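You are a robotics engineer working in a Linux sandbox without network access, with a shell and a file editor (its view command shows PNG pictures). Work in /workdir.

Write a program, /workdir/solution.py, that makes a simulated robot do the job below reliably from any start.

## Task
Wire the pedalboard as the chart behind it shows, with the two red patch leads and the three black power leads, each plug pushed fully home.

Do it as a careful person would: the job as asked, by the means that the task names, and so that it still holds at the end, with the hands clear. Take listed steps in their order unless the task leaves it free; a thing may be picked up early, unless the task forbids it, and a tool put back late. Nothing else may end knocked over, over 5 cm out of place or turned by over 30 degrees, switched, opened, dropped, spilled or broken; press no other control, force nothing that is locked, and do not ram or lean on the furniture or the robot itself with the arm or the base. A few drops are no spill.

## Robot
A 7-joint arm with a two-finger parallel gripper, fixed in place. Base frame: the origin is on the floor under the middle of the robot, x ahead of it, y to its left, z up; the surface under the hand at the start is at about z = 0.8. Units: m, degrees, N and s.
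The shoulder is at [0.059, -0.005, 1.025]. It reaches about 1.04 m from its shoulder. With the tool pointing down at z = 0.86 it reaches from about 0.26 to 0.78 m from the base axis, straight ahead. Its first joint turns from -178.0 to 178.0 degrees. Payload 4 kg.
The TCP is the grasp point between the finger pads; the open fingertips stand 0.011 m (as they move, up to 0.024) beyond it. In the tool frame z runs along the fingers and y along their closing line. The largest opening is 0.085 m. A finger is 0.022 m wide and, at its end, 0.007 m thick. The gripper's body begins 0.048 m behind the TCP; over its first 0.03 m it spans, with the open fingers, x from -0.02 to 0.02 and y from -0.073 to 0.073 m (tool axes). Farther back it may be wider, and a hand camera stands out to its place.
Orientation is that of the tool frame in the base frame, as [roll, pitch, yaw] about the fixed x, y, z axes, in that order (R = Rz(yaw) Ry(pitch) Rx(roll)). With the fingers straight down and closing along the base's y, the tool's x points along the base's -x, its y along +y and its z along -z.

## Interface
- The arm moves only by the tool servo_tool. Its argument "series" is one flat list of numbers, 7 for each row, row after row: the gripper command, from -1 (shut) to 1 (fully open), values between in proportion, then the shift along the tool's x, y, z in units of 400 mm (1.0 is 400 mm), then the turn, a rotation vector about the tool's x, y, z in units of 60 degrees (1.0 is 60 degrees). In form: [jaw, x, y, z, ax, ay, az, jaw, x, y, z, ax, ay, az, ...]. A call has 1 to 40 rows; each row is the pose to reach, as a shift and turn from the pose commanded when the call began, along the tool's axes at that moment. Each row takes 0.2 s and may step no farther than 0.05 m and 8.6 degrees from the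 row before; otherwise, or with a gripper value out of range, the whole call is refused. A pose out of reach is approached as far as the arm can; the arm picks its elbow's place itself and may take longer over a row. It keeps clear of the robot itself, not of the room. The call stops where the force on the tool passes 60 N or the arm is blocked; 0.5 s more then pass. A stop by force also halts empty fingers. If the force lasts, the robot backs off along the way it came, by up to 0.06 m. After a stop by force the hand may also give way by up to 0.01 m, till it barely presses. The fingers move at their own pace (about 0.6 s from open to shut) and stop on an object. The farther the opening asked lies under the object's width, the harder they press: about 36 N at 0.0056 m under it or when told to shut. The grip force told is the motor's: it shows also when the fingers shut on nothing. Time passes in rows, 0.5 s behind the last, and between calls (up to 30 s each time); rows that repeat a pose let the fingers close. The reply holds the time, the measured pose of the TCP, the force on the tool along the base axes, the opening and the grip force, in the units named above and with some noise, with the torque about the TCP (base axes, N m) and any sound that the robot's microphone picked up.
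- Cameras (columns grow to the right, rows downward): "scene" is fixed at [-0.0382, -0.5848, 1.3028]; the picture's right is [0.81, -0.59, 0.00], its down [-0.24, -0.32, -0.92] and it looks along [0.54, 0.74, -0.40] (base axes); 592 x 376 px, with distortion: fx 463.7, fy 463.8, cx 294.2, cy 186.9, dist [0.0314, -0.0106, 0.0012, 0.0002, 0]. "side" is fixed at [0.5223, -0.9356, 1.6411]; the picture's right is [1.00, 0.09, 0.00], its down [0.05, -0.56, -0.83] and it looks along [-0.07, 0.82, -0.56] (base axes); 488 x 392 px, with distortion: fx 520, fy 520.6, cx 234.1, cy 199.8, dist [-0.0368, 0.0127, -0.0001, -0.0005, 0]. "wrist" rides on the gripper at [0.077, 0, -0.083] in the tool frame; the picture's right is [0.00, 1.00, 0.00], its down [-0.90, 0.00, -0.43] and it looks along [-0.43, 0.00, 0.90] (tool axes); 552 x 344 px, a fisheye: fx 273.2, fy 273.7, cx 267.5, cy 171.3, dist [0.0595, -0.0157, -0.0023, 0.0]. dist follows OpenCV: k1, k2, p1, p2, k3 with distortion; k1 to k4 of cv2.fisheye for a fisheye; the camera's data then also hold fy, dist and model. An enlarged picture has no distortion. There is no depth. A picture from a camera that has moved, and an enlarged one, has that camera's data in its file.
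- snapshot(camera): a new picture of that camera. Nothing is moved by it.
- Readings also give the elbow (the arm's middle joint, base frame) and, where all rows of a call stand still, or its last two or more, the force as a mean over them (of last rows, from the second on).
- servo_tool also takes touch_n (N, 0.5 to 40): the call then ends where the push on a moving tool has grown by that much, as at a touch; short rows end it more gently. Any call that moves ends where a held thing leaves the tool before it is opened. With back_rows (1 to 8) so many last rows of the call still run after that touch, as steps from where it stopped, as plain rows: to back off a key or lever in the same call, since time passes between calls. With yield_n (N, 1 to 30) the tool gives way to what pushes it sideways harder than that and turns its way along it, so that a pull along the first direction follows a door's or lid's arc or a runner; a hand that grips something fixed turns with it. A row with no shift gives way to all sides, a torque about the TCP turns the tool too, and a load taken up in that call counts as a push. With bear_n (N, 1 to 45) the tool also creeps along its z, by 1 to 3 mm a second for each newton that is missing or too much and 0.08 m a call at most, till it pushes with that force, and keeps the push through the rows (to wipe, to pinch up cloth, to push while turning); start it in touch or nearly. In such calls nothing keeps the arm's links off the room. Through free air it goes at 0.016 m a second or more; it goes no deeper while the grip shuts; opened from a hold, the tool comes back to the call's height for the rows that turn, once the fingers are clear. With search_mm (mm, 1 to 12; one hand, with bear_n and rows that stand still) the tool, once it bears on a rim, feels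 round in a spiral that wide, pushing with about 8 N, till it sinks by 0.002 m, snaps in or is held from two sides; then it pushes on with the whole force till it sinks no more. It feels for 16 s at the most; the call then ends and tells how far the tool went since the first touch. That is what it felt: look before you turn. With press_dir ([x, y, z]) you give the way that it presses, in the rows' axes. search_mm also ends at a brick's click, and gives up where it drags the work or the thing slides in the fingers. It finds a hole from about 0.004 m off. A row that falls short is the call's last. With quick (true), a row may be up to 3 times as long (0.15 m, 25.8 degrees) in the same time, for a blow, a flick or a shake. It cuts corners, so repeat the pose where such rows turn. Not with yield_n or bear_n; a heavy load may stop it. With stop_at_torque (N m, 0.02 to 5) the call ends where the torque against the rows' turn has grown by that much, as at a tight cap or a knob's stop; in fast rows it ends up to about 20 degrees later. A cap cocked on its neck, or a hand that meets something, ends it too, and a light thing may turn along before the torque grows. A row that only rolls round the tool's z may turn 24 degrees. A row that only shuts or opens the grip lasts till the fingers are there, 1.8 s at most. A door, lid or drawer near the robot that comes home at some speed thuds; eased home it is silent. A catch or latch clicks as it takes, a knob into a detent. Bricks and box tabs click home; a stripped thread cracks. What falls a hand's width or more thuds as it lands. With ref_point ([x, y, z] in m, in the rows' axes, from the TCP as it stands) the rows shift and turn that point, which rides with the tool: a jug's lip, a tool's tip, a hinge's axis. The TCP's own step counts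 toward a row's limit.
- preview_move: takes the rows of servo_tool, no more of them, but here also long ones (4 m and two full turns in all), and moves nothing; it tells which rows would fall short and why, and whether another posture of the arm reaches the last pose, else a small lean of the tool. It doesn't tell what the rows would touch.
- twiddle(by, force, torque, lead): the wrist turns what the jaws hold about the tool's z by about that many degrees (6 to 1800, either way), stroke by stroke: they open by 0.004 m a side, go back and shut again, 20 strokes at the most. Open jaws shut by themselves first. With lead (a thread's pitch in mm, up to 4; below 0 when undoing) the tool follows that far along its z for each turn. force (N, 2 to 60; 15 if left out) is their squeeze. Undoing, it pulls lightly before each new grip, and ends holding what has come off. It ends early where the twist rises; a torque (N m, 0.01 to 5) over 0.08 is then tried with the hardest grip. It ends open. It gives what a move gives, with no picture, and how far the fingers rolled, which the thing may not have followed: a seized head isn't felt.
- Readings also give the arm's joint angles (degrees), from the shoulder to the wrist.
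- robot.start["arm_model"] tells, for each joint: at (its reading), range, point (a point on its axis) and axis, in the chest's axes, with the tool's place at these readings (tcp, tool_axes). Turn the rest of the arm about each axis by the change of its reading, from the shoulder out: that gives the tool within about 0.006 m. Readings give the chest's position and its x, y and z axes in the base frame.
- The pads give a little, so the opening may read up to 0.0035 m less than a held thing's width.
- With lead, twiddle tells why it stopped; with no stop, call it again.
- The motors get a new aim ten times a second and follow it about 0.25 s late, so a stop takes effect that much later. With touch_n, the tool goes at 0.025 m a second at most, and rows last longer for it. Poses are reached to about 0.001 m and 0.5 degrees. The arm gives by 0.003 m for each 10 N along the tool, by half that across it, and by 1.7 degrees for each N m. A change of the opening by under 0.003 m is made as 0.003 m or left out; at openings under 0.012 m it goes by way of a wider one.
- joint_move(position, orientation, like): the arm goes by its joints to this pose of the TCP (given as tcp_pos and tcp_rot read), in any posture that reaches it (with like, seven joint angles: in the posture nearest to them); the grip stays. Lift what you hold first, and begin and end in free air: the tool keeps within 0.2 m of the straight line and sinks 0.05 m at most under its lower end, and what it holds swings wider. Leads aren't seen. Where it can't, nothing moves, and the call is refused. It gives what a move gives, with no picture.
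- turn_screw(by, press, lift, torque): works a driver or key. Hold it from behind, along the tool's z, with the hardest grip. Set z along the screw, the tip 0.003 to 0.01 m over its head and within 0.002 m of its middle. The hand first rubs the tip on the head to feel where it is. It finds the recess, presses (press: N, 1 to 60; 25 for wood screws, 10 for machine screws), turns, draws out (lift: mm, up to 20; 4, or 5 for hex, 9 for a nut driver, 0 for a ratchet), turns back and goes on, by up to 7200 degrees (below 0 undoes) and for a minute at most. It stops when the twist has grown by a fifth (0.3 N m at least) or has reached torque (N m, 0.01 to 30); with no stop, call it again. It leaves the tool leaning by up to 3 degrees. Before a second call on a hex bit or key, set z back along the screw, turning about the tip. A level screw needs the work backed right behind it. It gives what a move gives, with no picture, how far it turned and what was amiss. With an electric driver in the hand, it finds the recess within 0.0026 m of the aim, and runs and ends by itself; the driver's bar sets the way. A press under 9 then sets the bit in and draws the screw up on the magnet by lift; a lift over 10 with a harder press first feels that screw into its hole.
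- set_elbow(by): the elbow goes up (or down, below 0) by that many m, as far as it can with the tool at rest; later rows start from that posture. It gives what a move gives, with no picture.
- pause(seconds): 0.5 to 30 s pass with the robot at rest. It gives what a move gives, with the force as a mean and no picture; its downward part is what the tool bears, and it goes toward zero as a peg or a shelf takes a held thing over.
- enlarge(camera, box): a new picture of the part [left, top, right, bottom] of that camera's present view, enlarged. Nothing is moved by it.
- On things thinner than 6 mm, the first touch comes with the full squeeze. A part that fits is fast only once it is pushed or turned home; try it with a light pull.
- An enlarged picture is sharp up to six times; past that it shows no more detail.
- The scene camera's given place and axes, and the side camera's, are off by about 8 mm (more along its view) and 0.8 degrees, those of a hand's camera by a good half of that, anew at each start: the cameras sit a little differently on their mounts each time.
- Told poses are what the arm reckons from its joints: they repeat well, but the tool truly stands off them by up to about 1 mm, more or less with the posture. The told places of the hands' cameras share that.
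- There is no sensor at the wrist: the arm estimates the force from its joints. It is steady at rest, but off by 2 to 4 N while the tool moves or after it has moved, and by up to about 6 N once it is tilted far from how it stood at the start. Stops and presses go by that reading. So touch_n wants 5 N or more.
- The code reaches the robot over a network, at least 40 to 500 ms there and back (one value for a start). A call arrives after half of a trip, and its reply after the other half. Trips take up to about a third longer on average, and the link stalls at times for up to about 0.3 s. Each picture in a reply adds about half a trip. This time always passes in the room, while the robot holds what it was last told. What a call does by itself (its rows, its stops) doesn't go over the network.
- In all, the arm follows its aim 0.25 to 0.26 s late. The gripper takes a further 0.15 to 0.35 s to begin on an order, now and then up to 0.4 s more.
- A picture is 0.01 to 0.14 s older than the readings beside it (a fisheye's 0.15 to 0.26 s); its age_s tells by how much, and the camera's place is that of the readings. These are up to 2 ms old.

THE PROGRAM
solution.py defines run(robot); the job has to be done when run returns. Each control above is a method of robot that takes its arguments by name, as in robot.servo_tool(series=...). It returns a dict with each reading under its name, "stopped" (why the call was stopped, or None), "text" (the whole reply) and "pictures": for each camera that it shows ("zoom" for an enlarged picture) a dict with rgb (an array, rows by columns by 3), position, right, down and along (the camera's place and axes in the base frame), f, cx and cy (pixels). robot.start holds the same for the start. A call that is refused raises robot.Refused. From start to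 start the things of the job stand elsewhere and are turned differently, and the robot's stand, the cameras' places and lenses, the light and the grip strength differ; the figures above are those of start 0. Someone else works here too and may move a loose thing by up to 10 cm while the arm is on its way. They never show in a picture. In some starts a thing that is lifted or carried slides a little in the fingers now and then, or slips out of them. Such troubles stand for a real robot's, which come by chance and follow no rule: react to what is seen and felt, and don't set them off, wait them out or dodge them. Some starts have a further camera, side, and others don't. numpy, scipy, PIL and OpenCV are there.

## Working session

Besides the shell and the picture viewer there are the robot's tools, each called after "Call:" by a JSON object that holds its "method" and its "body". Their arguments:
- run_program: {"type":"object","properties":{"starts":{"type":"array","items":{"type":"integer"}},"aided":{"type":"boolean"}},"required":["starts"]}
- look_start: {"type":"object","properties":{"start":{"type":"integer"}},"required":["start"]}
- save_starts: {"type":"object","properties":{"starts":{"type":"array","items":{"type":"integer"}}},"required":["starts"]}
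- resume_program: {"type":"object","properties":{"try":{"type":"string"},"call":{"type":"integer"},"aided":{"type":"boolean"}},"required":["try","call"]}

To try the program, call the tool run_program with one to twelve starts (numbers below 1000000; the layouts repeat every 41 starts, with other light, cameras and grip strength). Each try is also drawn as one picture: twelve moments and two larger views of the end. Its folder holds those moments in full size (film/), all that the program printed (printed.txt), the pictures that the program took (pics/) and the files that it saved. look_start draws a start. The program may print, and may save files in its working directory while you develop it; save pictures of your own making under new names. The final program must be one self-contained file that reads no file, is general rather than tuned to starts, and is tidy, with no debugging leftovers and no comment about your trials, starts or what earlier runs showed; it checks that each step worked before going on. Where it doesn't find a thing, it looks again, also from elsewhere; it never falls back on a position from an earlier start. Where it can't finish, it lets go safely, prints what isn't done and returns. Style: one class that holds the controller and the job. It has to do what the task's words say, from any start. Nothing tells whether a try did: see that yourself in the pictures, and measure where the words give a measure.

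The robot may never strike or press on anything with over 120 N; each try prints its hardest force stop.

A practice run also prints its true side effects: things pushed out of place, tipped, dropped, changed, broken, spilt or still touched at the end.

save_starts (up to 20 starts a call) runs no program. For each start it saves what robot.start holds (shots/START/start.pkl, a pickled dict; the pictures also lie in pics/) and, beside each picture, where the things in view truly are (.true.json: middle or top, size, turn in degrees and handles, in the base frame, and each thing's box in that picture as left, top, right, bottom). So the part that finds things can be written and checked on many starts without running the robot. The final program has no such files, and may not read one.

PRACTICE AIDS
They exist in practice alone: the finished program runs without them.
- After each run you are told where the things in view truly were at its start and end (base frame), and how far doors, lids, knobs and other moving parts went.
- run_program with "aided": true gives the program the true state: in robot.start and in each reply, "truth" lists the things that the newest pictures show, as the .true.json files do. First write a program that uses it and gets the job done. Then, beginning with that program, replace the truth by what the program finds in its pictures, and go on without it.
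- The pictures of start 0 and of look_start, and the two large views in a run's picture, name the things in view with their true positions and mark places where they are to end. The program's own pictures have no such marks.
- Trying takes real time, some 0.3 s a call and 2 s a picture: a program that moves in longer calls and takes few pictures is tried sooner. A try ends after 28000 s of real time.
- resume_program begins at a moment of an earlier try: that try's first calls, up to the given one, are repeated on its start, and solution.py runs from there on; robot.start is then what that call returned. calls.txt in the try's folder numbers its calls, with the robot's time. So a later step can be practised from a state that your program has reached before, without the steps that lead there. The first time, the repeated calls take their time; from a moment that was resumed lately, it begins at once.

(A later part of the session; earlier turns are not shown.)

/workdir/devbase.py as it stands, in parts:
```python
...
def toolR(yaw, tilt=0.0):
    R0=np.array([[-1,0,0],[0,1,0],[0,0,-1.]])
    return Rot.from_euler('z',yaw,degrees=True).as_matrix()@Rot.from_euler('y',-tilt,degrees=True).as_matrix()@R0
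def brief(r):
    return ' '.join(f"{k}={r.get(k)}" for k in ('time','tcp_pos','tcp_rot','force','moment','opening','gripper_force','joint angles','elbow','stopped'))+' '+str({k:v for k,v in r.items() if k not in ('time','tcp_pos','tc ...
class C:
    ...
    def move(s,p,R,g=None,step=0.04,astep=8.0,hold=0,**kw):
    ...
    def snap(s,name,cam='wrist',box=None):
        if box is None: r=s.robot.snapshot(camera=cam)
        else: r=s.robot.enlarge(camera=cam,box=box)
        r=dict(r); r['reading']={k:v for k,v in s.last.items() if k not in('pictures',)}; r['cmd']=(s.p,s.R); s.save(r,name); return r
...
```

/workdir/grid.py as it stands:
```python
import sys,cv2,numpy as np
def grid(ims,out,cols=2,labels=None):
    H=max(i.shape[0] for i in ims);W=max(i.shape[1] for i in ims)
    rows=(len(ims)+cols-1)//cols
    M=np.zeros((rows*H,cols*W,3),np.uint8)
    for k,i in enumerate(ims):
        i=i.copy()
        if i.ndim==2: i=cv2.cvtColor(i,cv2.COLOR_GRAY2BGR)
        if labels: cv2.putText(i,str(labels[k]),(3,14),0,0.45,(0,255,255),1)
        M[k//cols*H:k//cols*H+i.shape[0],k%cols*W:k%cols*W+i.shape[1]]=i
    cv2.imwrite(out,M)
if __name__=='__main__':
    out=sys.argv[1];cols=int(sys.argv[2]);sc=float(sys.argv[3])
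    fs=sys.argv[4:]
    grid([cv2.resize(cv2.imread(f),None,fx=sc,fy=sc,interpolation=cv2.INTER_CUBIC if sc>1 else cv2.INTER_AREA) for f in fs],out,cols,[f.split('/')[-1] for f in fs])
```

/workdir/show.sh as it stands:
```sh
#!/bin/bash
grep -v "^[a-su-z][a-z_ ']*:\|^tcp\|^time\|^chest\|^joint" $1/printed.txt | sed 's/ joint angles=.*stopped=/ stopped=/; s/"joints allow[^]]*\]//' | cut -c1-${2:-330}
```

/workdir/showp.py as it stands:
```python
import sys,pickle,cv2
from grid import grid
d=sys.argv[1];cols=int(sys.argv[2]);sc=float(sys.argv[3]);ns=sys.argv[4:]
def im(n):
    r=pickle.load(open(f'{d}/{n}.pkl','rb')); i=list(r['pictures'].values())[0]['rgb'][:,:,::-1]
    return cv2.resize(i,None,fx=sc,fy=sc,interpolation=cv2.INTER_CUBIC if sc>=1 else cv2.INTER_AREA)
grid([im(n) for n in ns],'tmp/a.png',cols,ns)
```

Call:
{"method": "resume_program", "body": {"try": "007_start0", "call": 3, "aided": true}}

```text
start 0: the program ran to its end; ended at 33 s after 17 calls; force stops 0; side effects: patch lead a is still touched; picture: runs/008_start0/film.png
truly, at the start (base frame, m): red patch lead middle [0.482, 0.27, 0.803]; patch plug middle [0.47, 0.152, 0.807], turned 105.0 degrees; patch plug middle [0.518, 0.156, 0.807], turned 175.0 degrees; red patch lead middle [0.461, -0.103, 0.804]; patch plug middle [0.438, 0.015, 0.807], turned 178.0 degrees; patch plug middle [0.486, 0.014, 0.807], turned 179.0 degrees; black power lead middle [0.339, 0.38, 0.802]; power plug middle [0.338, 0.268, 0.805], turned -179.0 degrees; power plug middle [0.384, 0.278, 0.805], turned 107.0 degrees; black power lead middle [0.404, 0.05, 0.802]; power plug middle [0.378, 0.157, 0.805], turned 176.0 degrees; power plug middle [0.426, 0.16, 0.805], turned 14.0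 degrees; black power lead middle [0.43, -0.216, 0.802]; power plug middle [0.414, -0.105, 0.805], turned 166.0 degrees; power plug middle [0.462, -0.109, 0.805], turned 5.0 degrees; pedalboard middle [0.619, 0.053, 0.845], turned -91.0 degrees
truly, at the end (base frame, m): red patch lead middle [0.413, 0.206, 0.819]; patch plug middle [0.512, 0.158, 0.847], turned 87.0 degrees; patch plug middle [0.522, 0.163, 0.807], turned 54.0 degrees; red patch lead middle [0.461, -0.103, 0.804]; patch plug middle [0.438, 0.015, 0.807], turned 178.0 degrees; patch plug middle [0.486, 0.014, 0.807], turned 179.0 degrees; black power lead middle [0.348, 0.363, 0.802]; power plug middle [0.337, 0.267, 0.805], turned -170.0 degrees; power plug middle [0.371, 0.244, 0.806], turned -176.0 degrees; black power lead middle [0.404, 0.05, 0.802]; power plug middle [0.378, 0.157, 0.805], turned 176.0 degrees; power plug middle [0.426, 0.16, 0.805], turned 14.0 degrees; black power lead middle [0.43, -0.216, 0.802]; power plug middle [0.414, -0.105, 0.805], turned 166.0 degrees; power plug middle [0.462, -0.109, 0.805], turned 5.0 degrees; pedalboard middle [0.619, 0.053, 0.845], turned -91.0 degrees
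, 1.0] moment=[-0.17, -0.11, 0.16] opening=0.0291 gripper_force=0.0 joint angles=[2.1, 37.9, -29.0, 104.5, -154.9, -44.2, -128.4] elbow=[0.316, 0.003, 1.3591] stopped=None {"joints allow a turn about the tool's z of": [60.0, -340.0]}
move [0.469  0.1619 0.8255] time=25.3 tcp_pos=[0.4695, 0.1622, 0.8265] tcp_rot=[179.8, 0.3, 95.9] force=[0.2, -0.4, 0.3] moment=[-0.04, -0.17, 0.13] opening=0.014 gripper_force=36.1 joint angles=[2.6, 37.6, -28.7, 104.6, -154.6, -44.1, -128.9] elbow=[0.3141, 0.0049, 1.36] stopped=None {'mean force': [0.36, -0.34, 0.38], "joints allow a turn about the tool's z of": [60.0, -340.0]}
move [0.469  0.1619 0.8655] time=27.2 tcp_pos=[0.4683, 0.162, 0.8653] tcp_rot=[180.0, 0.0, 95.9] force=[0.0, -0.7, 0.1] moment=[0.12, -0.1, -0.36] opening=0.014 gripper_force=36.1 joint angles=[0.5, 34.0, -31.3, 102.4, -157.7, -49.9, -126.2] elbow=[0.292, -0.0041, 1.3761] stopped=None {"joints allow a turn about the tool's z of": [60.0, -340.0]}
[('patch', [0.47, 0.152, 0.846], 90), ('patch', [0.519, 0.157, 0.807], 90), ('patch', [0.438, 0.015, 0.807], 90), ('patch', [0.486, 0.014, 0.807], 90), ('power', [0.338, 0.268, 0.805], 90), ('power', [0.384, 0.278, 0.805], 90), ('power', [0.378, 0.157, 0.805], 90), ('power', [0.426, 0.16, 0.805], 90), ('power', [0.414, -0.105, 0.805], 90), ('power', [0.462, -0.109, 0.805], 90), ('pedal', [0.619, 0.053, 0.845], 0)]
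move [0.46  0.16  0.865] time=29.2 tcp_pos=[0.4599, 0.1593, 0.8648] tcp_rot=[179.9, -0.2, 135.4] force=[0.7, 0.7, 0.4] moment=[-0.13, 0.12, 0.07] opening=0.014 gripper_force=36.3 joint angles=[-6.4, 36.1, -41.9, 104.0, -150.1, -51.4, -93.8] elbow=[0.3019, -0.0339, 1.3671] stopped=None {"joints allow a turn about the tool's z of": [100.0, -310.0]}
move [0.5   0.158 0.865] time=31.3 tcp_pos=[0.5003, 0.1579, 0.865] tcp_rot=[-179.9, 0.0, 178.7] force=[-0.1, 0.3, 0.3] moment=[-0.15, -0.27, 0.09] opening=0.014 gripper_force=36.3 joint angles=[-11.6, 44.4, -52.5, 96.3, -140.0, -59.9, -55.4] elbow=[0.344, -0.0659, 1.3291] stopped=None {"joints allow a turn about the tool's z of": [150.0, -250.0]}
[('patch', [0.512, 0.158, 0.846], 90), ('patch', [0.522, 0.163, 0.807], 90), ('patch', [0.438, 0.015, 0.807], 90), ('patch', [0.486, 0.014, 0.807], 90), ('power', [0.337, 0.267, 0.805], 90), ('power', [0.371, 0.244, 0.806], 90), ('power', [0.378, 0.157, 0.805], 90), ('power', [0.426, 0.16, 0.805], 90), ('power', [0.414, -0.105, 0.805], 90), ('power', [0.462, -0.109, 0.805], 90), ('pedal', [0.619, 0.053, 0.845], 0)]
```

```bash
cd /workdir && python3 showp.py runs/008_start0 3 1 at held heldz s1 s2 al alz s3 s4
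```

```text
(no output)
```

View /workdir/tmp/a.png

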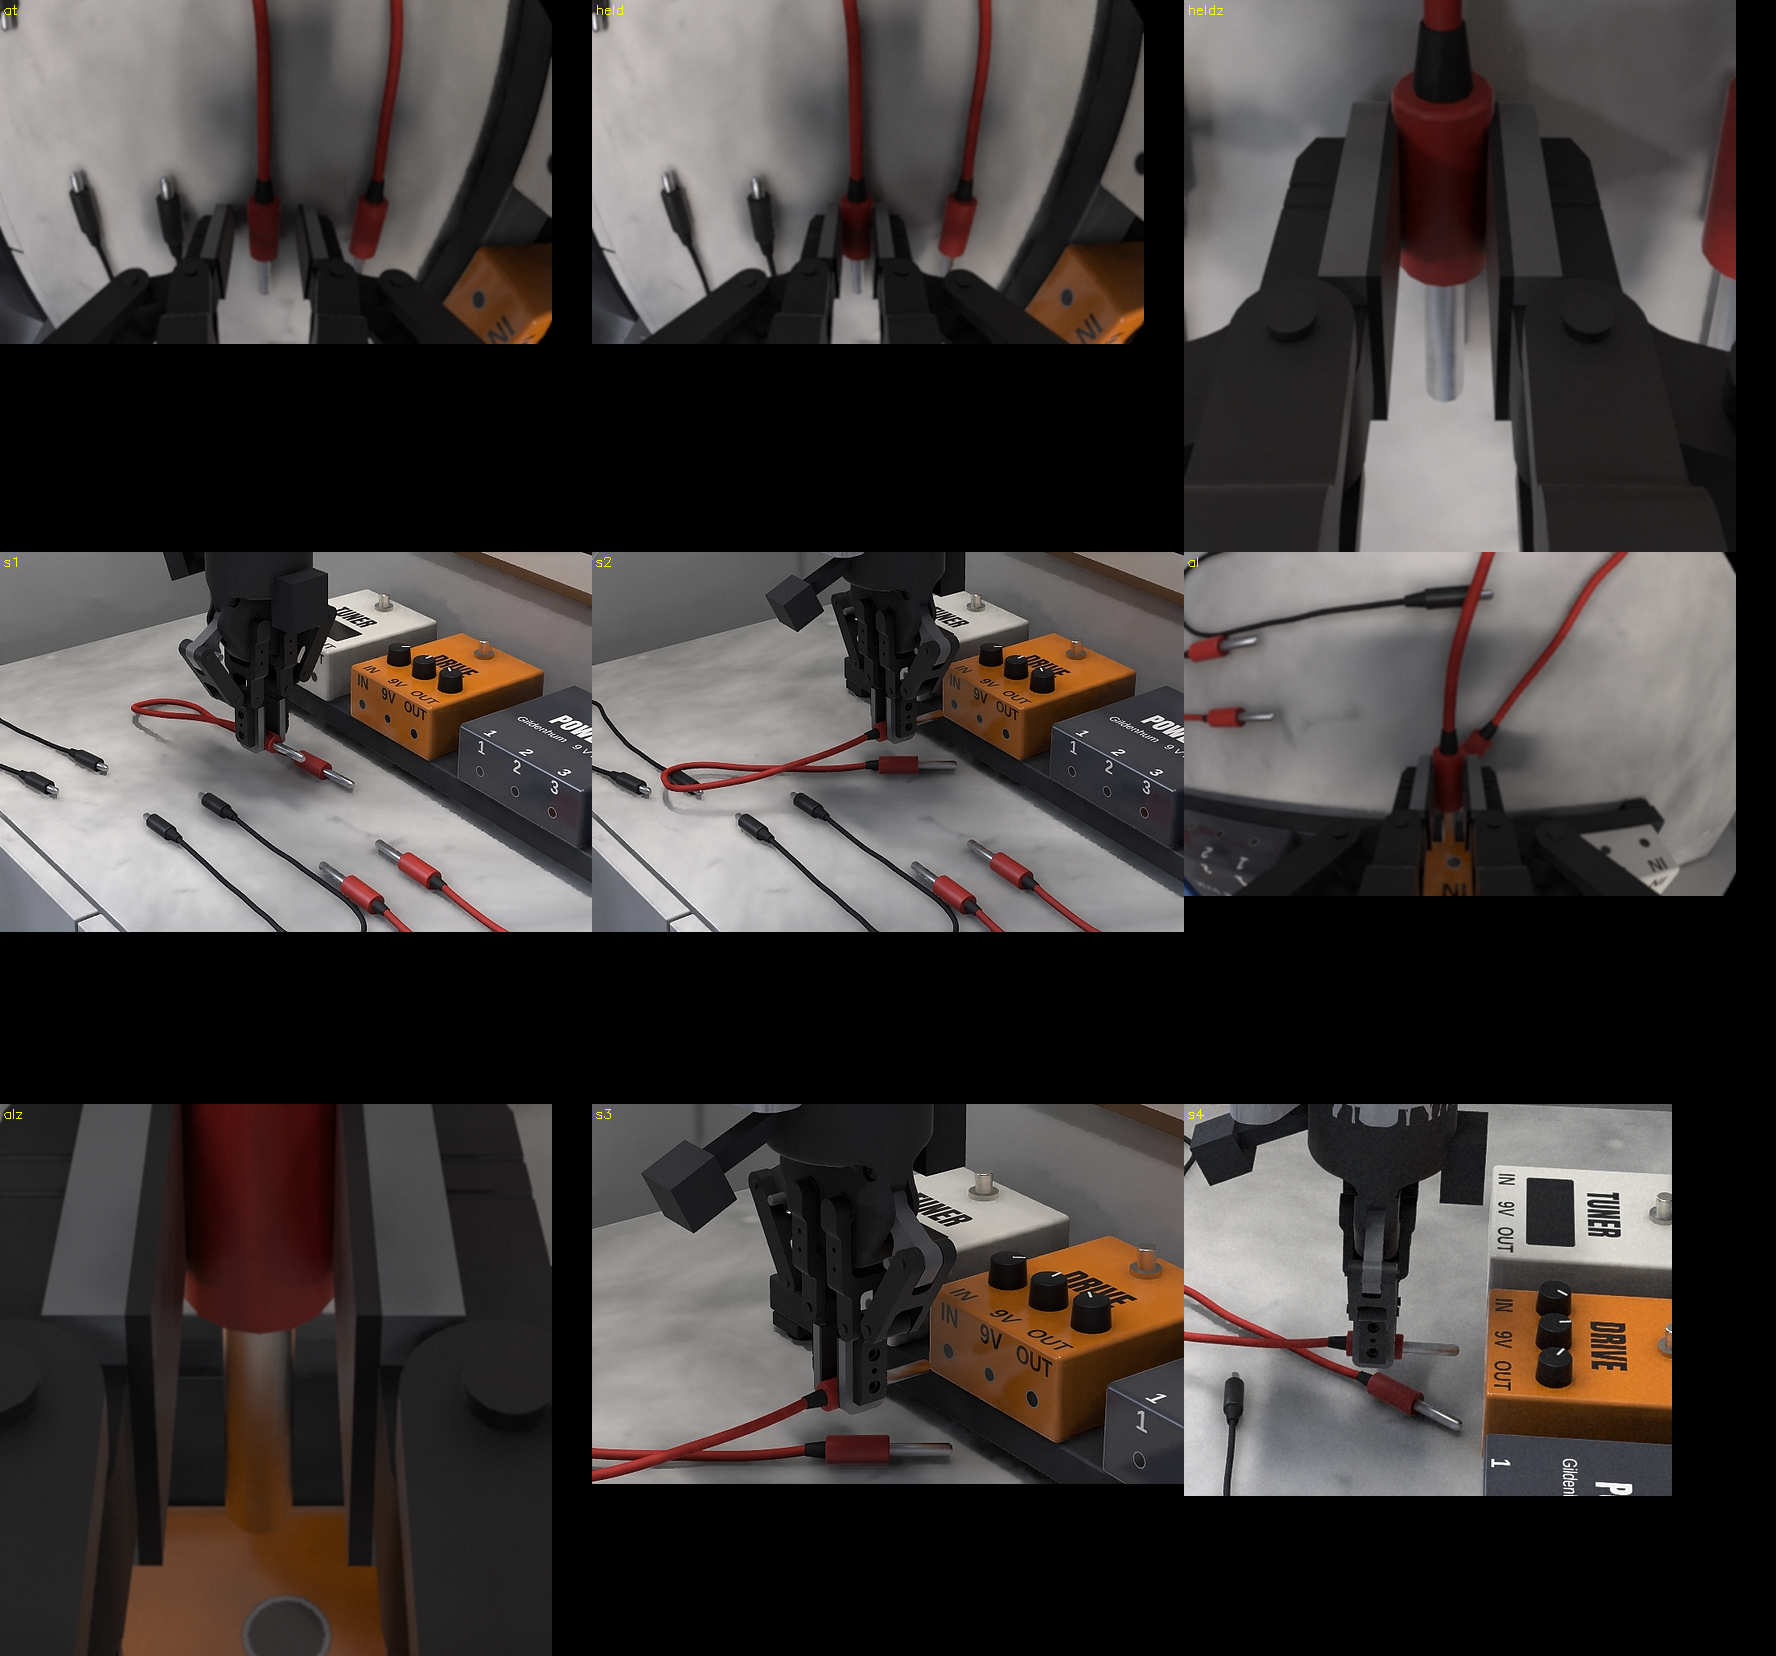

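```bash
cd /workdir && cat runs/008_start0/calls.txt | tail -8; cat devbase.py > solution.py; cat >> solution.py <<'E'
def plugs(r): return [(t['name'][:5],t['centre'],t['tilt']) for t in r['truth'] if 'plug' in t['name'] or 'board' in t['name']]
def run(robot):
    c=C(robot); c.g=-1
    out=[]
    R=toolR(-1)
    for dy,dz in [(0,z) for z in (-5,-3,-2,-1,0,1,2,3,5)]+[(y,0) for y in (-4,-3,-2,-1,1,2,3,4)]:
        p=np.array([0.506,0.159+dy/1000,0.8665+dz/1000])
        c.move(p,R,step=0.006,hold=1)
        p0=c.last['tcp_pos']
        r=c.move(p+[0.014,-0.0002,0],R,step=0.002,touch_n=6)
        out.append((dy,dz,p0,r['tcp_pos'],r['force'],bool(r['stopped']),plugs(r)[0],r.get('sound')))
        c.move(np.array(r['tcp_pos'])-[r['tcp_pos'][0]-0.506,0,0],R,step=0.006)
    for o in out: print('RES',o)
E
```

```text
13 27.4 s enlarge
14 29.2 s servo_tool
15 31.3 s servo_tool
16 31.5 s enlarge
17 31.8 s snapshot
18 32.1 s enlarge
19 32.4 s enlarge
20 32.7 s enlarge
```

Call:
{"method": "resume_program", "body": {"try": "008_start0", "call": 15, "aided": true}}

```text
start 0: the program ran to its end; ended at 110 s after 51 calls; force stops 0; side effects: patch lead a is still touched; picture: runs/009_start0/film.png
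truly, at the start (base frame, m): red patch lead middle [0.482, 0.27, 0.803]; patch plug middle [0.47, 0.152, 0.807], turned 105.0 degrees; patch plug middle [0.518, 0.156, 0.807], turned 175.0 degrees; red patch lead middle [0.461, -0.103, 0.804]; patch plug middle [0.438, 0.015, 0.807], turned 178.0 degrees; patch plug middle [0.486, 0.014, 0.807], turned 179.0 degrees; black power lead middle [0.339, 0.38, 0.802]; power plug middle [0.338, 0.268, 0.805], turned -179.0 degrees; power plug middle [0.384, 0.278, 0.805], turned 107.0 degrees; black power lead middle [0.404, 0.05, 0.802]; power plug middle [0.378, 0.157, 0.805], turned 176.0 degrees; power plug middle [0.426, 0.16, 0.805], turned 14.0 degrees; black power lead middle [0.43, -0.216, 0.802]; power plug middle [0.414, -0.105, 0.805], turned 166.0 degrees; power plug middle [0.462, -0.109, 0.805], turned 5.0 degrees; pedalboard middle [0.619, 0.053, 0.845], turned -91.0 degrees
truly, at the end (base frame, m): red patch lead middle [0.41, 0.184, 0.816]; patch plug middle [0.518, 0.164, 0.848], turned -103.0 degrees; patch plug middle [0.529, 0.172, 0.807], turned 74.0 degrees; red patch lead middle [0.461, -0.103, 0.804]; patch plug middle [0.438, 0.015, 0.807], turned 178.0 degrees; patch plug middle [0.486, 0.014, 0.807], turned 179.0 degrees; black power lead middle [0.348, 0.363, 0.802]; power plug middle [0.337, 0.267, 0.805], turned -170.0 degrees; power plug middle [0.37, 0.244, 0.806], turned -178.0 degrees; black power lead middle [0.404, 0.05, 0.802]; power plug middle [0.378, 0.157, 0.805], turned 176.0 degrees; power plug middle [0.426, 0.16, 0.805], turned 14.0 degrees; black power lead middle [0.43, -0.216, 0.802]; power plug middle [0.414, -0.105, 0.805], turned 166.0 degrees; power plug middle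 [0.462, -0.109, 0.805], turned 5.0 degrees; pedalboard middle [0.619, 0.053, 0.845], turned -91.0 degrees
t=[179.5, 0.3, 179.1] force=[-0.1, 0.1, 1.0] moment=[0.04, 0.03, 0.12] opening=0.014 gripper_force=35.5 joint angles=[-10.4, 43.9, -50.5, 95.2, -141.8, -59.1, -53.3] elbow=[0.3419, -0.0601, 1.3313] stopped=None {"joints allow a turn about the tool's z of": [150.0, -250.0]}
RES (0, -5, [0.5058, 0.159, 0.8611], [0.5145, 0.1596, 0.8614], [-0.9, 0.6, 0.0], True, ('patch', [0.525, 0.16, 0.843], 90), None)
RES (0, -3, [0.5052, 0.1596, 0.8636], [0.5145, 0.1595, 0.8634], [-0.5, 0.5, 0.1], True, ('patch', [0.525, 0.16, 0.845], 90), None)
RES (0, -2, [0.5054, 0.1595, 0.8647], [0.5147, 0.1591, 0.8645], [-0.1, 0.7, 0.0], True, ('patch', [0.526, 0.16, 0.846], 90), None)
RES (0, -1, [0.5062, 0.1598, 0.8656], [0.515, 0.1587, 0.8654], [-0.8, 0.1, 1.1], True, ('patch', [0.526, 0.16, 0.847], 90), None)
RES (0, 0, [0.506, 0.1598, 0.8661], [0.5197, 0.1594, 0.8673], [-0.8, 1.5, 1.8], False, ('patch', [0.531, 0.16, 0.849], 90), None)
RES (0, 1, [0.5054, 0.1589, 0.8665], [0.5204, 0.1593, 0.8675], [-1.3, 2.2, -1.9], False, ('patch', [0.532, 0.16, 0.849], 90), None)
RES (0, 2, [0.5058, 0.1599, 0.8679], [0.5192, 0.1594, 0.868], [-0.7, 2.4, -1.6], True, ('patch', [0.53, 0.16, 0.849], 90), None)
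RES (0, 3, [0.5063, 0.159, 0.8687], [0.516, 0.1591, 0.8689], [-1.8, 0.1, -0.2], True, ('patch', [0.527, 0.16, 0.851], 89), None)
RES (0, 5, [0.5056, 0.1592, 0.8715], [0.5156, 0.1591, 0.8695], [-1.2, 0.6, -2.1], True, ('patch', [0.527, 0.16, 0.851], 89), None)
RES (-4, 0, [0.5052, 0.1547, 0.8658], [0.5143, 0.1555, 0.8659], [-0.3, -0.6, 0.1], True, ('patch', [0.525, 0.156, 0.847], 89), None)
RES (-3, 0, [0.5062, 0.1564, 0.8662], [0.5145, 0.1559, 0.8659], [-0.7, 0.4, 0.8], True, ('patch', [0.525, 0.156, 0.847], 89), None)
RES (-2, 0, [0.5056, 0.1572, 0.8662], [0.5147, 0.1572, 0.8664], [-1.3, 0.8, 1.1], True, ('patch', [0.526, 0.158, 0.848], 90), None)
RES (-1, 0, [0.5059, 0.1584, 0.8661], [0.5151, 0.1579, 0.8669], [-0.5, 1.9, 1.9], True, ('patch', [0.526, 0.158, 0.848], 89), None)
RES (1, 0, [0.5061, 0.1604, 0.8663], [0.5164, 0.1596, 0.8666], [0.1, 0.5, 1.4], True, ('patch', [0.528, 0.16, 0.848], 90), None)
RES (2, 0, [0.5066, 0.1613, 0.8662], [0.5168, 0.1604, 0.8674], [-1.0, -1.1, 0.3], True, ('patch', [0.528, 0.161, 0.849], 90), None)
RES (3, 0, [0.5064, 0.1616, 0.8666], [0.5157, 0.1616, 0.8671], [0.3, -0.9, 1.3], True, ('patch', [0.527, 0.162, 0.849], 89), None)
RES (4, 0, [0.5062, 0.1628, 0.8664], [0.5148, 0.1624, 0.8664], [-0.5, -0.1, 0.6], True, ('patch', [0.526, 0.163, 0.848], 89), None)
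```

```bash
cd /workdir && cat devbase.py > solution.py; cat >> solution.py <<'E'
def plugs(r): return [(t['name'][:5],t['centre'],t['tilt']) for t in r['truth'] if 'plug' in t['name'] or 'board' in t['name']]
def rel(c,d,n=1,hold=0,g=-1,**kw):
    rows=[]
    for i in list(range(1,n+1))+[n]*hold: rows+=[g]+[float(x*i/n/0.4) for x in d]+[0,0,0]
    r=c.robot.servo_tool(series=rows,**kw); c.last=r
    print('rel',d,kw,brief(r)); p=plugs(r); print('    ',p[0],p[-1]); return r
def run(robot):
    c=C(robot); c.g=-1
    R=toolR(-1)
    for dy,dz in [(2,1.5),(-1,-1),(0,3)]:
        c.move([0.510,0.1597+dy/1000,0.8673+dz/1000],R,step=0.006,hold=1)
        rel(c,[-0.008,0,0],4,touch_n=5)
        r=rel(c,[0,0,0],3,bear_n=10,search_mm=4,press_dir=[-1,0,0]); print(r['text'])
        c.move([0.506,r['tcp_pos'][1],r['tcp_pos'][2]],R,step=0.01)
    c.move([0.510,0.1597,0.8673],R,step=0.006,hold=1)
    for i in range(21):
        r=rel(c,[-0.002,0,0],1,2)
    c.snap('in'); c.snap('inz',box=[222,190,314,282]);c.snap('s3','scene',box=[250,150,350,230])
    r=rel(c,[0.002,0,0],1,2)
    r=rel(c,[0.002,0,0],1,2)
    r=rel(c,[0.0,0,0],1,2,g=-0.5)
    r=rel(c,[0.0,0,-0.05],3,0,g=-0.5)
    c.snap('out');c.snap('s5','scene',box=[200,150,380,280])
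E
```

```text
(no output)
```

Call:
{"method": "resume_program", "body": {"try": "008_start0", "call": 15, "aided": true}}

```text
start 0: the program ran to its end; ended at 92 s after 43 calls; force stops 0; side effects: none; picture: runs/010_start0/film.png
truly, at the start (base frame, m): red patch lead middle [0.482, 0.27, 0.803]; patch plug middle [0.47, 0.152, 0.807], turned 105.0 degrees; patch plug middle [0.518, 0.156, 0.807], turned 175.0 degrees; red patch lead middle [0.461, -0.103, 0.804]; patch plug middle [0.438, 0.015, 0.807], turned 178.0 degrees; patch plug middle [0.486, 0.014, 0.807], turned 179.0 degrees; black power lead middle [0.339, 0.38, 0.802]; power plug middle [0.338, 0.268, 0.805], turned -179.0 degrees; power plug middle [0.384, 0.278, 0.805], turned 107.0 degrees; black power lead middle [0.404, 0.05, 0.802]; power plug middle [0.378, 0.157, 0.805], turned 176.0 degrees; power plug middle [0.426, 0.16, 0.805], turned 14.0 degrees; black power lead middle [0.43, -0.216, 0.802]; power plug middle [0.414, -0.105, 0.805], turned 166.0 degrees; power plug middle [0.462, -0.109, 0.805], turned 5.0 degrees; pedalboard middle [0.619, 0.053, 0.845], turned -91.0 degrees
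truly, at the end (base frame, m): red patch lead middle [0.439, 0.177, 0.818]; patch plug middle [0.555, 0.16, 0.849], turned 84.0 degrees; patch plug middle [0.554, 0.184, 0.807], turned 81.0 degrees; red patch lead middle [0.461, -0.103, 0.804]; patch plug middle [0.438, 0.015, 0.807], turned 178.0 degrees; patch plug middle [0.486, 0.014, 0.807], turned 179.0 degrees; black power lead middle [0.348, 0.363, 0.802]; power plug middle [0.337, 0.267, 0.805], turned -170.0 degrees; power plug middle [0.371, 0.244, 0.806], turned -176.0 degrees; black power lead middle [0.404, 0.05, 0.802]; power plug middle [0.378, 0.157, 0.805], turned 176.0 degrees; power plug middle [0.426, 0.16, 0.805], turned 14.0 degrees; black power lead middle [0.43, -0.216, 0.802]; power plug middle [0.414, -0.105, 0.805], turned 166.0 degrees; power plug middle [0.462, -0.109, 0.805], turned 5.0 degrees; pedalboard middle [0.619, 0.053, 0.845], turned -91.0 degrees
elbow=[0.365, -0.0581, 1.309] stopped=None {'mean force': [-12.06, -0.23, 2.79], "joints allow a turn about the tool's z of": [150.0, -240.0], 'heard': 'snap'}
     ('patch', [0.555, 0.16, 0.849], 89) ('pedal', [0.619, 0.053, 0.845], 0)
rel [-0.002, 0, 0] {} time=84.2 tcp_pos=[0.5444, 0.1594, 0.8677] tcp_rot=[-179.6, -0.7, 179.1] force=[-16.1, -1.6, 4.8] moment=[-0.2, -0.34, 0.03] opening=0.0136 gripper_force=35.8 joint angles=[-9.2, 48.3, -50.3, 86.2, -140.8, -65.3, -49.9] elbow=[0.366, -0.0569, 1.3089] stopped=None {'mean force': [-16.08, -1.59, 4.69], "joints allow a turn about the tool's z of": [150.0, -240.0]}
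     ('patch', [0.555, 0.16, 0.849], 89) ('pedal', [0.619, 0.053, 0.845], 0)
rel [0.002, 0, 0] {} time=86.4 tcp_pos=[0.5443, 0.1593, 0.8675] tcp_rot=[-179.7, -0.5, 179.1] force=[-11.0, -0.4, 3.2] moment=[-0.19, -0.35, 0.04] opening=0.0136 gripper_force=35.6 joint angles=[-9.3, 48.1, -50.4, 86.5, -140.7, -64.9, -50.0] elbow=[0.3651, -0.058, 1.3089] stopped=None {'mean force': [-11.34, -0.48, 3.38], "joints allow a turn about the tool's z of": [150.0, -240.0]}
     ('patch', [0.555, 0.16, 0.849], 89) ('pedal', [0.619, 0.053, 0.845], 0)
rel [0.002, 0, 0] {} time=87.7 tcp_pos=[0.5443, 0.1593, 0.8674] tcp_rot=[-179.8, -0.4, 179.1] force=[-8.5, 0.3, 2.5] moment=[-0.19, -0.36, 0.07] opening=0.0136 gripper_force=35.7 joint angles=[-9.4, 48.0, -50.4, 86.7, -140.7, -64.6, -50.1] elbow=[0.3639, -0.058, 1.31] stopped=None {'mean force': [-8.51, 0.07, 2.49], "joints allow a turn about the tool's z of": [150.0, -240.0]}
     ('patch', [0.555, 0.16, 0.849], 90) ('pedal', [0.619, 0.053, 0.845], 0)
rel [0.0, 0, 0] {} time=89.8 tcp_pos=[0.5443, 0.1593, 0.8675] tcp_rot=[-179.8, -0.4, 179.1] force=[-0.1, 0.9, 0.5] moment=[-0.16, -0.41, 0.09] opening=0.0212 gripper_force=0.0 joint angles=[-9.4, 48.0, -50.4, 86.8, -140.7, -64.6, -50.1] elbow=[0.3639, -0.058, 1.31] stopped=None {'mean force': [-0.48, 0.84, 0.53], "joints allow a turn about the tool's z of": [150.0, -250.0]}
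     ('patch', [0.555, 0.16, 0.849], 90) ('pedal', [0.619, 0.053, 0.845], 0)
rel [0.0, 0, -0.05] {} time=91.1 tcp_pos=[0.5477, 0.1592, 0.9177] tcp_rot=[-179.9, 0.3, 179.1] force=[-0.7, -0.7, -0.2] moment=[0.09, -0.08, -0.03] opening=0.0212 gripper_force=0.1 joint angles=[-10.2, 44.4, -52.5, 83.0, -143.6, -70.2, -47.6] elbow=[0.3449, -0.059, 1.329] stopped=None {"joints allow a turn about the tool's z of": [150.0, -240.0]}
     ('patch', [0.555, 0.16, 0.849], 90) ('pedal', [0.619, 0.053, 0.845], 0)
```

```bash
cd /workdir && ./show.sh runs/010_start0 520 | sed 's/gripper_force/gf/; s/opening/op/' | awk '/^     /{printf "%s\n",substr($0,1,45);next}{printf "%s ",$0}' | cut -c1-560;  python3 showp.py runs/010_start0 3 1 in inz s3 out s5
```

```text
move [0.51   0.1617 0.8688] time=32.6 tcp_pos=[0.5097, 0.1617, 0.8686] tcp_rot=[-179.9, 0.0, 179.1] force=[-0.1, -0.2, 0.6] moment=[-0.16, -0.14, 0.03] op=0.014 gf=35.4 stopped=None {} rel [-0.008, 0, 0] {'touch_n': 5} time=34.4 tcp_pos=[0.5163, 0.161, 0.8679] tcp_rot=[-179.9, 0.0, 179.1] force=[-1.6, -0.4, 0.2] moment=[-0.1, -0.16, 0.02] op=0.014 gf=36.1 stopped=stopped in row 4: the force on the tool changed by as much as was asked; the commanded pose now lies on the row's line, as far along as the tool got {, 'stopped in row 4': "the force on the tool
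rel [0, 0, 0] {'bear_n': 10, 'search_mm': 4, 'press_dir': [-1, 0, 0]} time=38.4 tcp_pos=[0.5332, 0.1597, 0.8682] tcp_rot=[-179.6, -0.7, 179.0] force=[-1.4, -0.3, 0.3] moment=[-0.29, -0.21, 0.04] op=0.014 gf=36.1 stopped=stopped in row 3: it sank and bears again, or is held from two sides; the commanded pose is now the measured one {'mean force': [-4.77, -2.31, 0.24], , 'the tool went since the first touch': [0.006, -0.0003, 0.0001], 'stopped in row 3': 'it sank and bears again, or is held from two s      ('patch', [0.544, 0.16, 0.849], 89) ('pe
the tool went since the first touch: [0.006, -0.0003, 0.0001] stopped in row 3: it sank and bears again, or is held from two sides; the commanded pose is now the measured one move [0.506  0.1597 0.8682] time=39.7 tcp_pos=[0.5058, 0.1597, 0.8681] tcp_rot=[180.0, -0.1, 179.0] force=[0.1, 0.5, 0.7] moment=[-0.14, -0.21, -0.17] op=0.014 gf=36.1 stopped=None {} move [0.51   0.1587 0.8663] time=40.9 tcp_pos=[0.5106, 0.1586, 0.8662] tcp_rot=[180.0, -0.2, 179.0] force=[-1.1, 1.6, 0.3] moment=[-0.46, -0.43, -0.07] op=0.014 gf=35.9 stopped=None {} rel [-0.008, 0, 
rel [0, 0, 0] {'bear_n': 10, 'search_mm': 4, 'press_dir': [-1, 0, 0]} time=46.4 tcp_pos=[0.534, 0.1592, 0.8674] tcp_rot=[-180.0, -0.9, 179.3] force=[-1.7, -0.4, -0.2] moment=[-0.01, -0.37, 0.11] op=0.014 gf=35.7 stopped=stopped in row 3: it sank and bears again, or is held from two sides; the commanded pose is now the measured one {'mean force': [-4.32, 1.19, 2.45], , 'the tool went since the first touch': [0.0067, 0.0, 0.0007], 'stopped in row 3': 'it sank and bears again, or is held from two sides      ('patch', [0.545, 0.16, 0.849], 90) ('pe
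the tool went since the first touch: [0.0067, 0.0, 0.0007] stopped in row 3: it sank and bears again, or is held from two sides; the commanded pose is now the measured one move [0.506  0.1592 0.8674] time=47.6 tcp_pos=[0.5056, 0.1595, 0.8677] tcp_rot=[-179.9, -0.3, 178.7] force=[-0.4, 0.1, 0.1] moment=[0.08, -0.17, -0.03] op=0.014 gf=36.0 stopped=None {} move [0.51   0.1597 0.8703] time=48.7 tcp_pos=[0.5106, 0.1593, 0.8701] tcp_rot=[179.9, 0.3, 179.3] force=[0.5, -0.4, 1.8] moment=[0.02, 0.01, -0.01] op=0.014 gf=35.8 stopped=None {} rel [-0.008, 0, 0] {'
rel [0, 0, 0] {'bear_n': 10, 'search_mm': 4, 'press_dir': [-1, 0, 0]} time=54.4 tcp_pos=[0.5312, 0.1594, 0.8685] tcp_rot=[-179.9, -1.6, 179.6] force=[-2.7, -0.1, -0.1] moment=[-0.12, -0.29, 0.07] op=0.014 gf=35.6 stopped=stopped in row 3: it sank and bears again, or is held from two sides; the commanded pose is now the measured one {'mean force': [-5.85, -0.06, -0.49], , 'the tool went since the first touch': [0.015, -0.0004, 0.0001], 'stopped in row 3': 'it sank and bears again, or is held from two      ('patch', [0.542, 0.16, 0.85], 88) ('ped
the tool went since the first touch: [0.015, -0.0004, 0.0001] stopped in row 3: it sank and bears again, or is held from two sides; the commanded pose is now the measured one move [0.506  0.1594 0.8685] time=55.7 tcp_pos=[0.5064, 0.1588, 0.8682] tcp_rot=[179.9, -0.3, 179.0] force=[0.3, -0.2, 0.3] moment=[0.13, -0.17, 0.07] op=0.014 gf=35.7 stopped=None {} move [0.51   0.1597 0.8673] time=56.8 tcp_pos=[0.5095, 0.1603, 0.8674] tcp_rot=[-179.8, 0.0, 179.0] force=[-0.3, 0.4, 0.3] moment=[-0.18, -0.18, -0.01] op=0.014 gf=35.6 stopped=None {} rel [-0.002, 0, 0
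rel [-0.002, 0, 0] {} time=59.4 tcp_pos=[0.5139, 0.1596, 0.8674] tcp_rot=[-179.8, 0.1, 179.0] force=[-1.2, 1.0, 0.1] moment=[-0.2, -0.37, 0.01] op=0.014 gf=35.7 stopped=None {'mean force': [-1.67, 0.81, 0.54], }      ('patch', [0.525, 0.16, 0.849], 89) ('pe
rel [-0.002, 0, 0] {} time=60.7 tcp_pos=[0.5161, 0.16, 0.8672] tcp_rot=[-179.8, 0.1, 179.0] force=[-1.3, 0.6, 0.1] moment=[-0.08, -0.35, 0.15] op=0.014 gf=35.8 stopped=None {'mean force': [-1.32, 0.52, 0.1], }      ('patch', [0.527, 0.161, 0.849], 89) ('p
rel [-0.002, 0, 0] {} time=62.1 tcp_pos=[0.5172, 0.16, 0.868] tcp_rot=[-179.8, 0.2, 178.9] force=[-2.5, -0.1, 1.1] moment=[-0.16, -0.36, 0.12] op=0.014 gf=36.1 stopped=None {'mean force': [-3.7, 0.28, 1.37], }      ('patch', [0.529, 0.161, 0.849], 89) ('p
rel [-0.002, 0, 0] {} time=63.4 tcp_pos=[0.5198, 0.1598, 0.8681] tcp_rot=[-179.8, 0.1, 179.0] force=[-1.0, -1.0, 1.2] moment=[-0.01, -0.23, 0.15] op=0.014 gf=35.9 stopped=None {'mean force': [-1.45, -1.27, 2.4], }      ('patch', [0.531, 0.16, 0.85], 89) ('ped
rel [-0.002, 0, 0] {} time=64.7 tcp_pos=[0.5214, 0.16, 0.8679] tcp_rot=[-179.8, 0.1, 179.0] force=[-0.6, -0.7, 1.7] moment=[-0.11, -0.16, 0.25] op=0.014 gf=35.8 stopped=None {'mean force': [-0.67, -0.68, 1.69], }      ('patch', [0.533, 0.161, 0.85], 89) ('pe
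rel [-0.002, 0, 0] {} time=66.0 tcp_pos=[0.5232, 0.1599, 0.8681] tcp_rot=[-179.8, 0.2, 178.9] force=[-1.6, -0.2, 3.3] moment=[-0.31, -0.29, 0.17] op=0.014 gf=35.3 stopped=None {'mean force': [-1.55, -0.18, 3.22], }      ('patch', [0.534, 0.16, 0.85], 89) ('ped
rel [-0.002, 0, 0] {} time=67.3 tcp_pos=[0.5248, 0.1598, 0.8683] tcp_rot=[-179.9, 0.0, 179.0] force=[-2.3, 0.4, 1.7] moment=[-0.16, -0.06, 0.18] op=0.014 gf=36.1 stopped=None {'mean force': [-2.06, 0.1, 1.93], }      ('patch', [0.536, 0.16, 0.85], 89) ('ped
rel [-0.002, 0, 0] {} time=68.6 tcp_pos=[0.5268, 0.1597, 0.8683] tcp_rot=[-179.8, 0.1, 178.9] force=[-4.2, -0.9, 3.8] moment=[-0.11, -0.29, 0.08] op=0.014 gf=36.0 stopped=None {'mean force': [-4.24, -0.96, 3.76], }      ('patch', [0.538, 0.16, 0.85], 89) ('ped
rel [-0.002, 0, 0] {} time=69.9 tcp_pos=[0.5293, 0.1596, 0.8682] tcp_rot=[-179.8, 0.1, 178.9] force=[-4.2, -0.1, 4.2] moment=[-0.21, -0.25, 0.05] op=0.014 gf=35.7 stopped=None {'mean force': [-4.31, -0.09, 4.19], }      ('patch', [0.541, 0.16, 0.85], 89) ('ped
rel [-0.002, 0, 0] {} time=71.2 tcp_pos=[0.5302, 0.1596, 0.8682] tcp_rot=[-179.8, -0.1, 179.1] force=[-5.1, 1.0, 2.7] moment=[-0.17, -0.24, 0.01] op=0.014 gf=35.1 stopped=None {'mean force': [-5.13, 0.88, 2.66], }      ('patch', [0.541, 0.16, 0.85], 89) ('ped
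rel [-0.002, 0, 0] {} time=72.5 tcp_pos=[0.5313, 0.1595, 0.868] tcp_rot=[-179.8, 0.0, 179.1] force=[-6.2, -0.5, 3.7] moment=[-0.06, -0.23, -0.08] op=0.0136 gf=35.9 stopped=None {'mean force': [-6.2, -0.5, 3.8], }      ('patch', [0.543, 0.16, 0.85], 89) ('ped
rel [-0.002, 0, 0] {} time=73.8 tcp_pos=[0.5314, 0.1595, 0.8681] tcp_rot=[-179.7, -0.2, 179.0] force=[-9.3, -1.6, 3.4] moment=[-0.06, -0.23, -0.11] op=0.0136 gf=35.7 stopped=None {'mean force': [-9.29, -1.52, 3.38], }      ('patch', [0.543, 0.16, 0.85], 89) ('ped
rel [-0.002, 0, 0] {} time=75.1 tcp_pos=[0.5334, 0.1596, 0.8678] tcp_rot=[-179.7, -0.4, 179.0] force=[-10.9, -0.8, 3.5] moment=[-0.12, -0.24, -0.13] op=0.0136 gf=36.1 stopped=None {'mean force': [-10.93, -0.94, 3.48], }      ('patch', [0.544, 0.16, 0.849], 89) ('pe
rel [-0.002, 0, 0] {} time=76.4 tcp_pos=[0.5342, 0.1596, 0.8679] tcp_rot=[-179.7, -0.5, 179.0] force=[-13.1, -1.7, 3.9] moment=[-0.17, -0.23, -0.1] op=0.0136 gf=36.0 stopped=None {'mean force': [-13.14, -1.69, 3.93], }      ('patch', [0.545, 0.16, 0.849], 89) ('pe
rel [-0.002, 0, 0] {} time=77.7 tcp_pos=[0.5367, 0.1596, 0.8677] tcp_rot=[-179.7, -0.4, 179.0] force=[-12.0, -1.3, 3.1] moment=[-0.1, -0.32, -0.08] op=0.0136 gf=35.9 stopped=None {'mean force': [-11.95, -1.08, 2.96], }      ('patch', [0.548, 0.16, 0.849], 89) ('pe
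rel [-0.002, 0, 0] {} time=79.1 tcp_pos=[0.5384, 0.1594, 0.8676] tcp_rot=[-179.7, -0.5, 179.0] force=[-11.5, -0.6, 3.4] moment=[-0.15, -0.28, -0.05] op=0.0136 gf=35.8 stopped=None {'mean force': [-11.56, -0.67, 3.45], }      ('patch', [0.549, 0.16, 0.849], 89) ('pe
rel [-0.002, 0, 0] {} time=80.4 tcp_pos=[0.5406, 0.1597, 0.8678] tcp_rot=[-179.7, -0.5, 179.1] force=[-12.0, -0.2, 4.0] moment=[-0.19, -0.37, -0.05] op=0.0136 gf=35.5 stopped=None {'mean force': [-12.1, -0.25, 4.04], }      ('patch', [0.551, 0.16, 0.849], 89) ('pe
rel [-0.002, 0, 0] {} time=81.7 tcp_pos=[0.5427, 0.1594, 0.8675] tcp_rot=[-179.7, -0.5, 179.1] force=[-12.4, 0.3, 3.8] moment=[-0.27, -0.48, 0.02] op=0.0136 gf=35.5 stopped=None {'mean force': [-12.42, 0.15, 3.86], }      ('patch', [0.553, 0.16, 0.849], 89) ('pe
rel [-0.002, 0, 0] {} time=82.9 tcp_pos=[0.5443, 0.1593, 0.8677] tcp_rot=[-179.7, -0.5, 179.1] force=[-12.0, -0.2, 2.7] moment=[-0.16, -0.39, 0.07] op=0.0136 gf=36.0 stopped=None {'mean force': [-12.06, -0.23, 2.79], , 'heard': 'snap'}      ('patch', [0.555, 0.16, 0.849], 89) ('pe
rel [-0.002, 0, 0] {} time=84.2 tcp_pos=[0.5444, 0.1594, 0.8677] tcp_rot=[-179.6, -0.7, 179.1] force=[-16.1, -1.6, 4.8] moment=[-0.2, -0.34, 0.03] op=0.0136 gf=35.8 stopped=None {'mean force': [-16.08, -1.59, 4.69], }      ('patch', [0.555, 0.16, 0.849], 89) ('pe
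rel [0.002, 0, 0] {} time=86.4 tcp_pos=[0.5443, 0.1593, 0.8675] tcp_rot=[-179.7, -0.5, 179.1] force=[-11.0, -0.4, 3.2] moment=[-0.19, -0.35, 0.04] op=0.0136 gf=35.6 stopped=None {'mean force': [-11.34, -0.48, 3.38], }      ('patch', [0.555, 0.16, 0.849], 89) ('pe
rel [0.002, 0, 0] {} time=87.7 tcp_pos=[0.5443, 0.1593, 0.8674] tcp_rot=[-179.8, -0.4, 179.1] force=[-8.5, 0.3, 2.5] moment=[-0.19, -0.36, 0.07] op=0.0136 gf=35.7 stopped=None {'mean force': [-8.51, 0.07, 2.49], }      ('patch', [0.555, 0.16, 0.849], 90) ('pe
rel [0.0, 0, 0] {} time=89.8 tcp_pos=[0.5443, 0.1593, 0.8675] tcp_rot=[-179.8, -0.4, 179.1] force=[-0.1, 0.9, 0.5] moment=[-0.16, -0.41, 0.09] op=0.0212 gf=0.0 stopped=None {'mean force': [-0.48, 0.84, 0.53], }      ('patch', [0.555, 0.16, 0.849], 90) ('pe
rel [0.0, 0, -0.05] {} time=91.1 tcp_pos=[0.5477, 0.1592, 0.9177] tcp_rot=[-179.9, 0.3, 179.1] force=[-0.7, -0.7, -0.2] moment=[0.09, -0.08, -0.03] op=0.0212 gf=0.1 stopped=None {}      ('patch', [0.555, 0.16, 0.849], 90) ('pe
```

View /workdir/tmp/a.png

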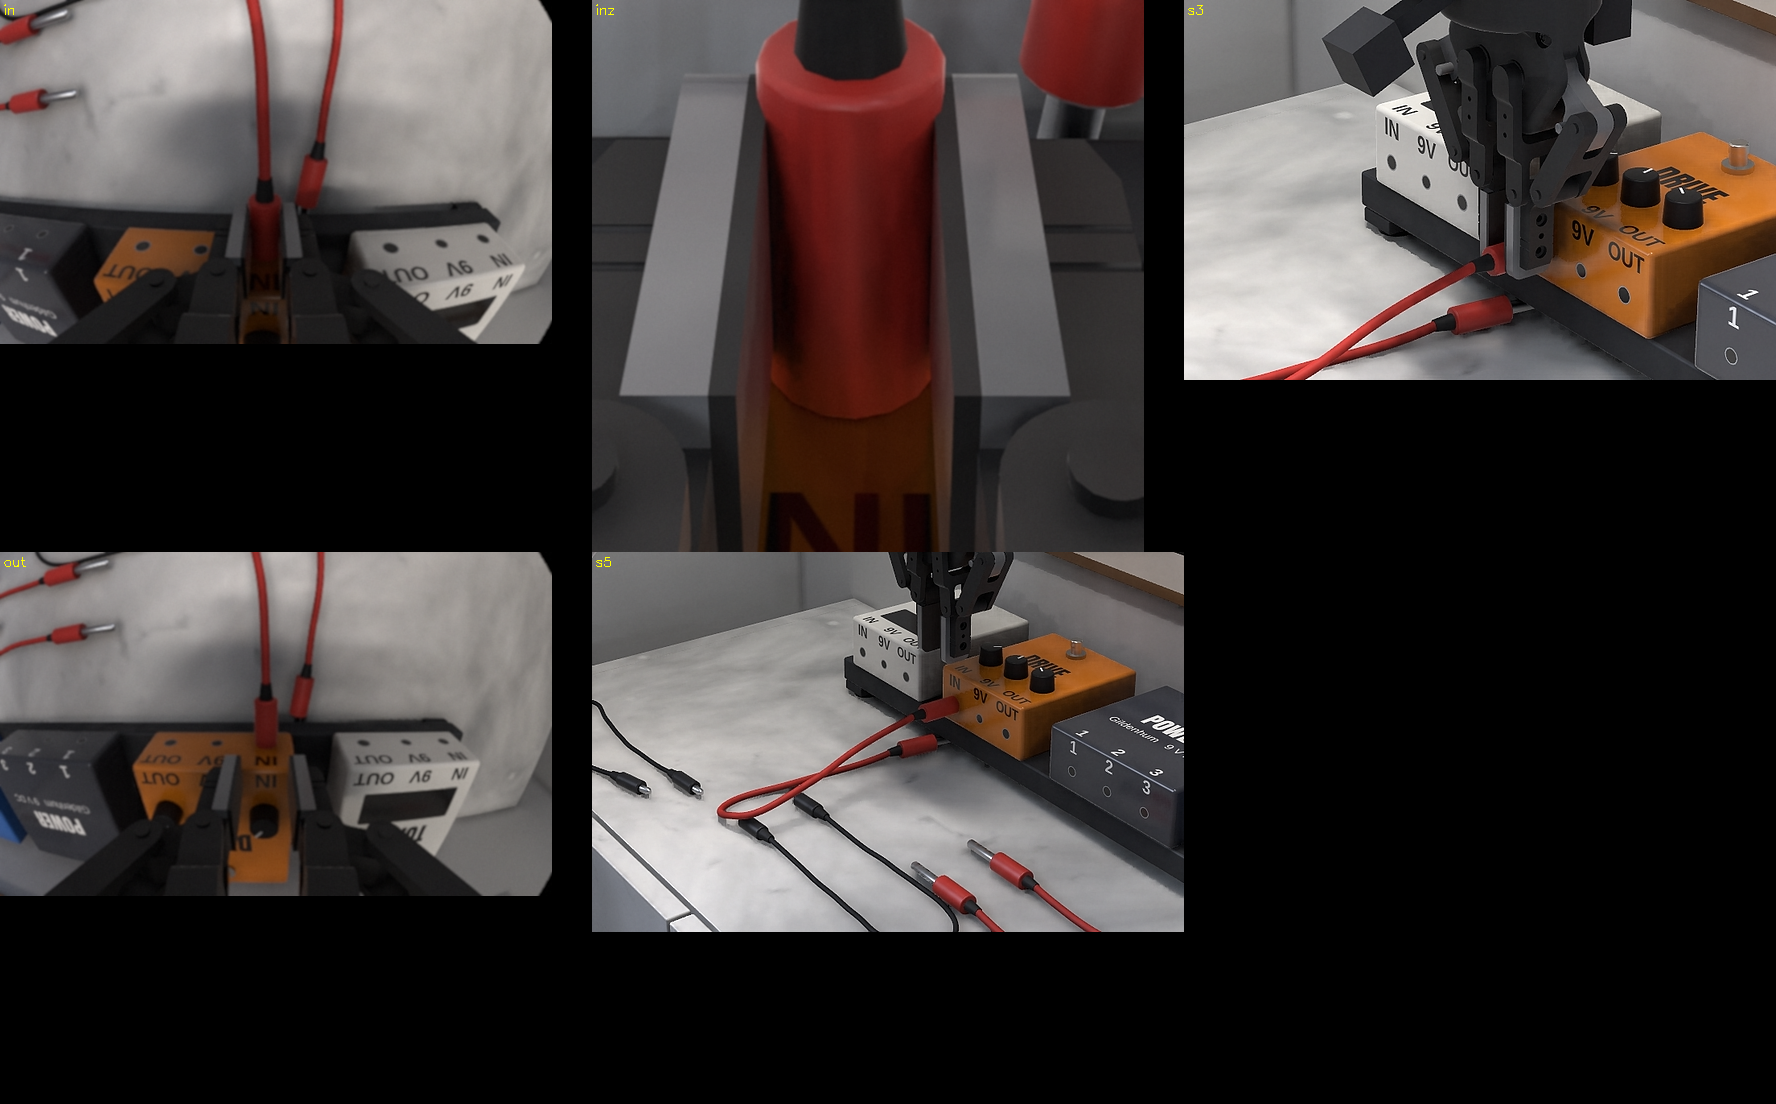

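```bash
cd /workdir && cat devbase.py > solution.py; cat >> solution.py <<'E'
def plugs(r): return [(t['name'][:5],t['centre'],t['tilt']) for t in r['truth'] if 'plug' in t['name'] or 'board' in t['name']]
def run(robot):
    c=C(robot); c.g=-1
    R=toolR(-1); k=0
    def look():
        nonlocal k
        r=c.snap(f's{k}','scene',box=[130,60,430,330]); k+=1; print('   PL',plugs(r)[:2])
    for p in [(0.48,0.16,0.89),(0.48,0.36,0.89),(0.5,0.16,0.89),(0.535,0.16,0.91)]:
        c.move(p,R,step=0.025); look()
    robot.pause(seconds=20); look()
    for p in [(0.5,0.25,1.0),(0.5,0.3,1.1),(0.5,0.35,1.2),(0.5,0.35,1.08),(0.5,0.25,0.98),(0.5,0.16,0.89),(0.535,0.16,0.91)]:
        c.move(p,R,step=0.025); look()
E
```

```text
(no output)
```

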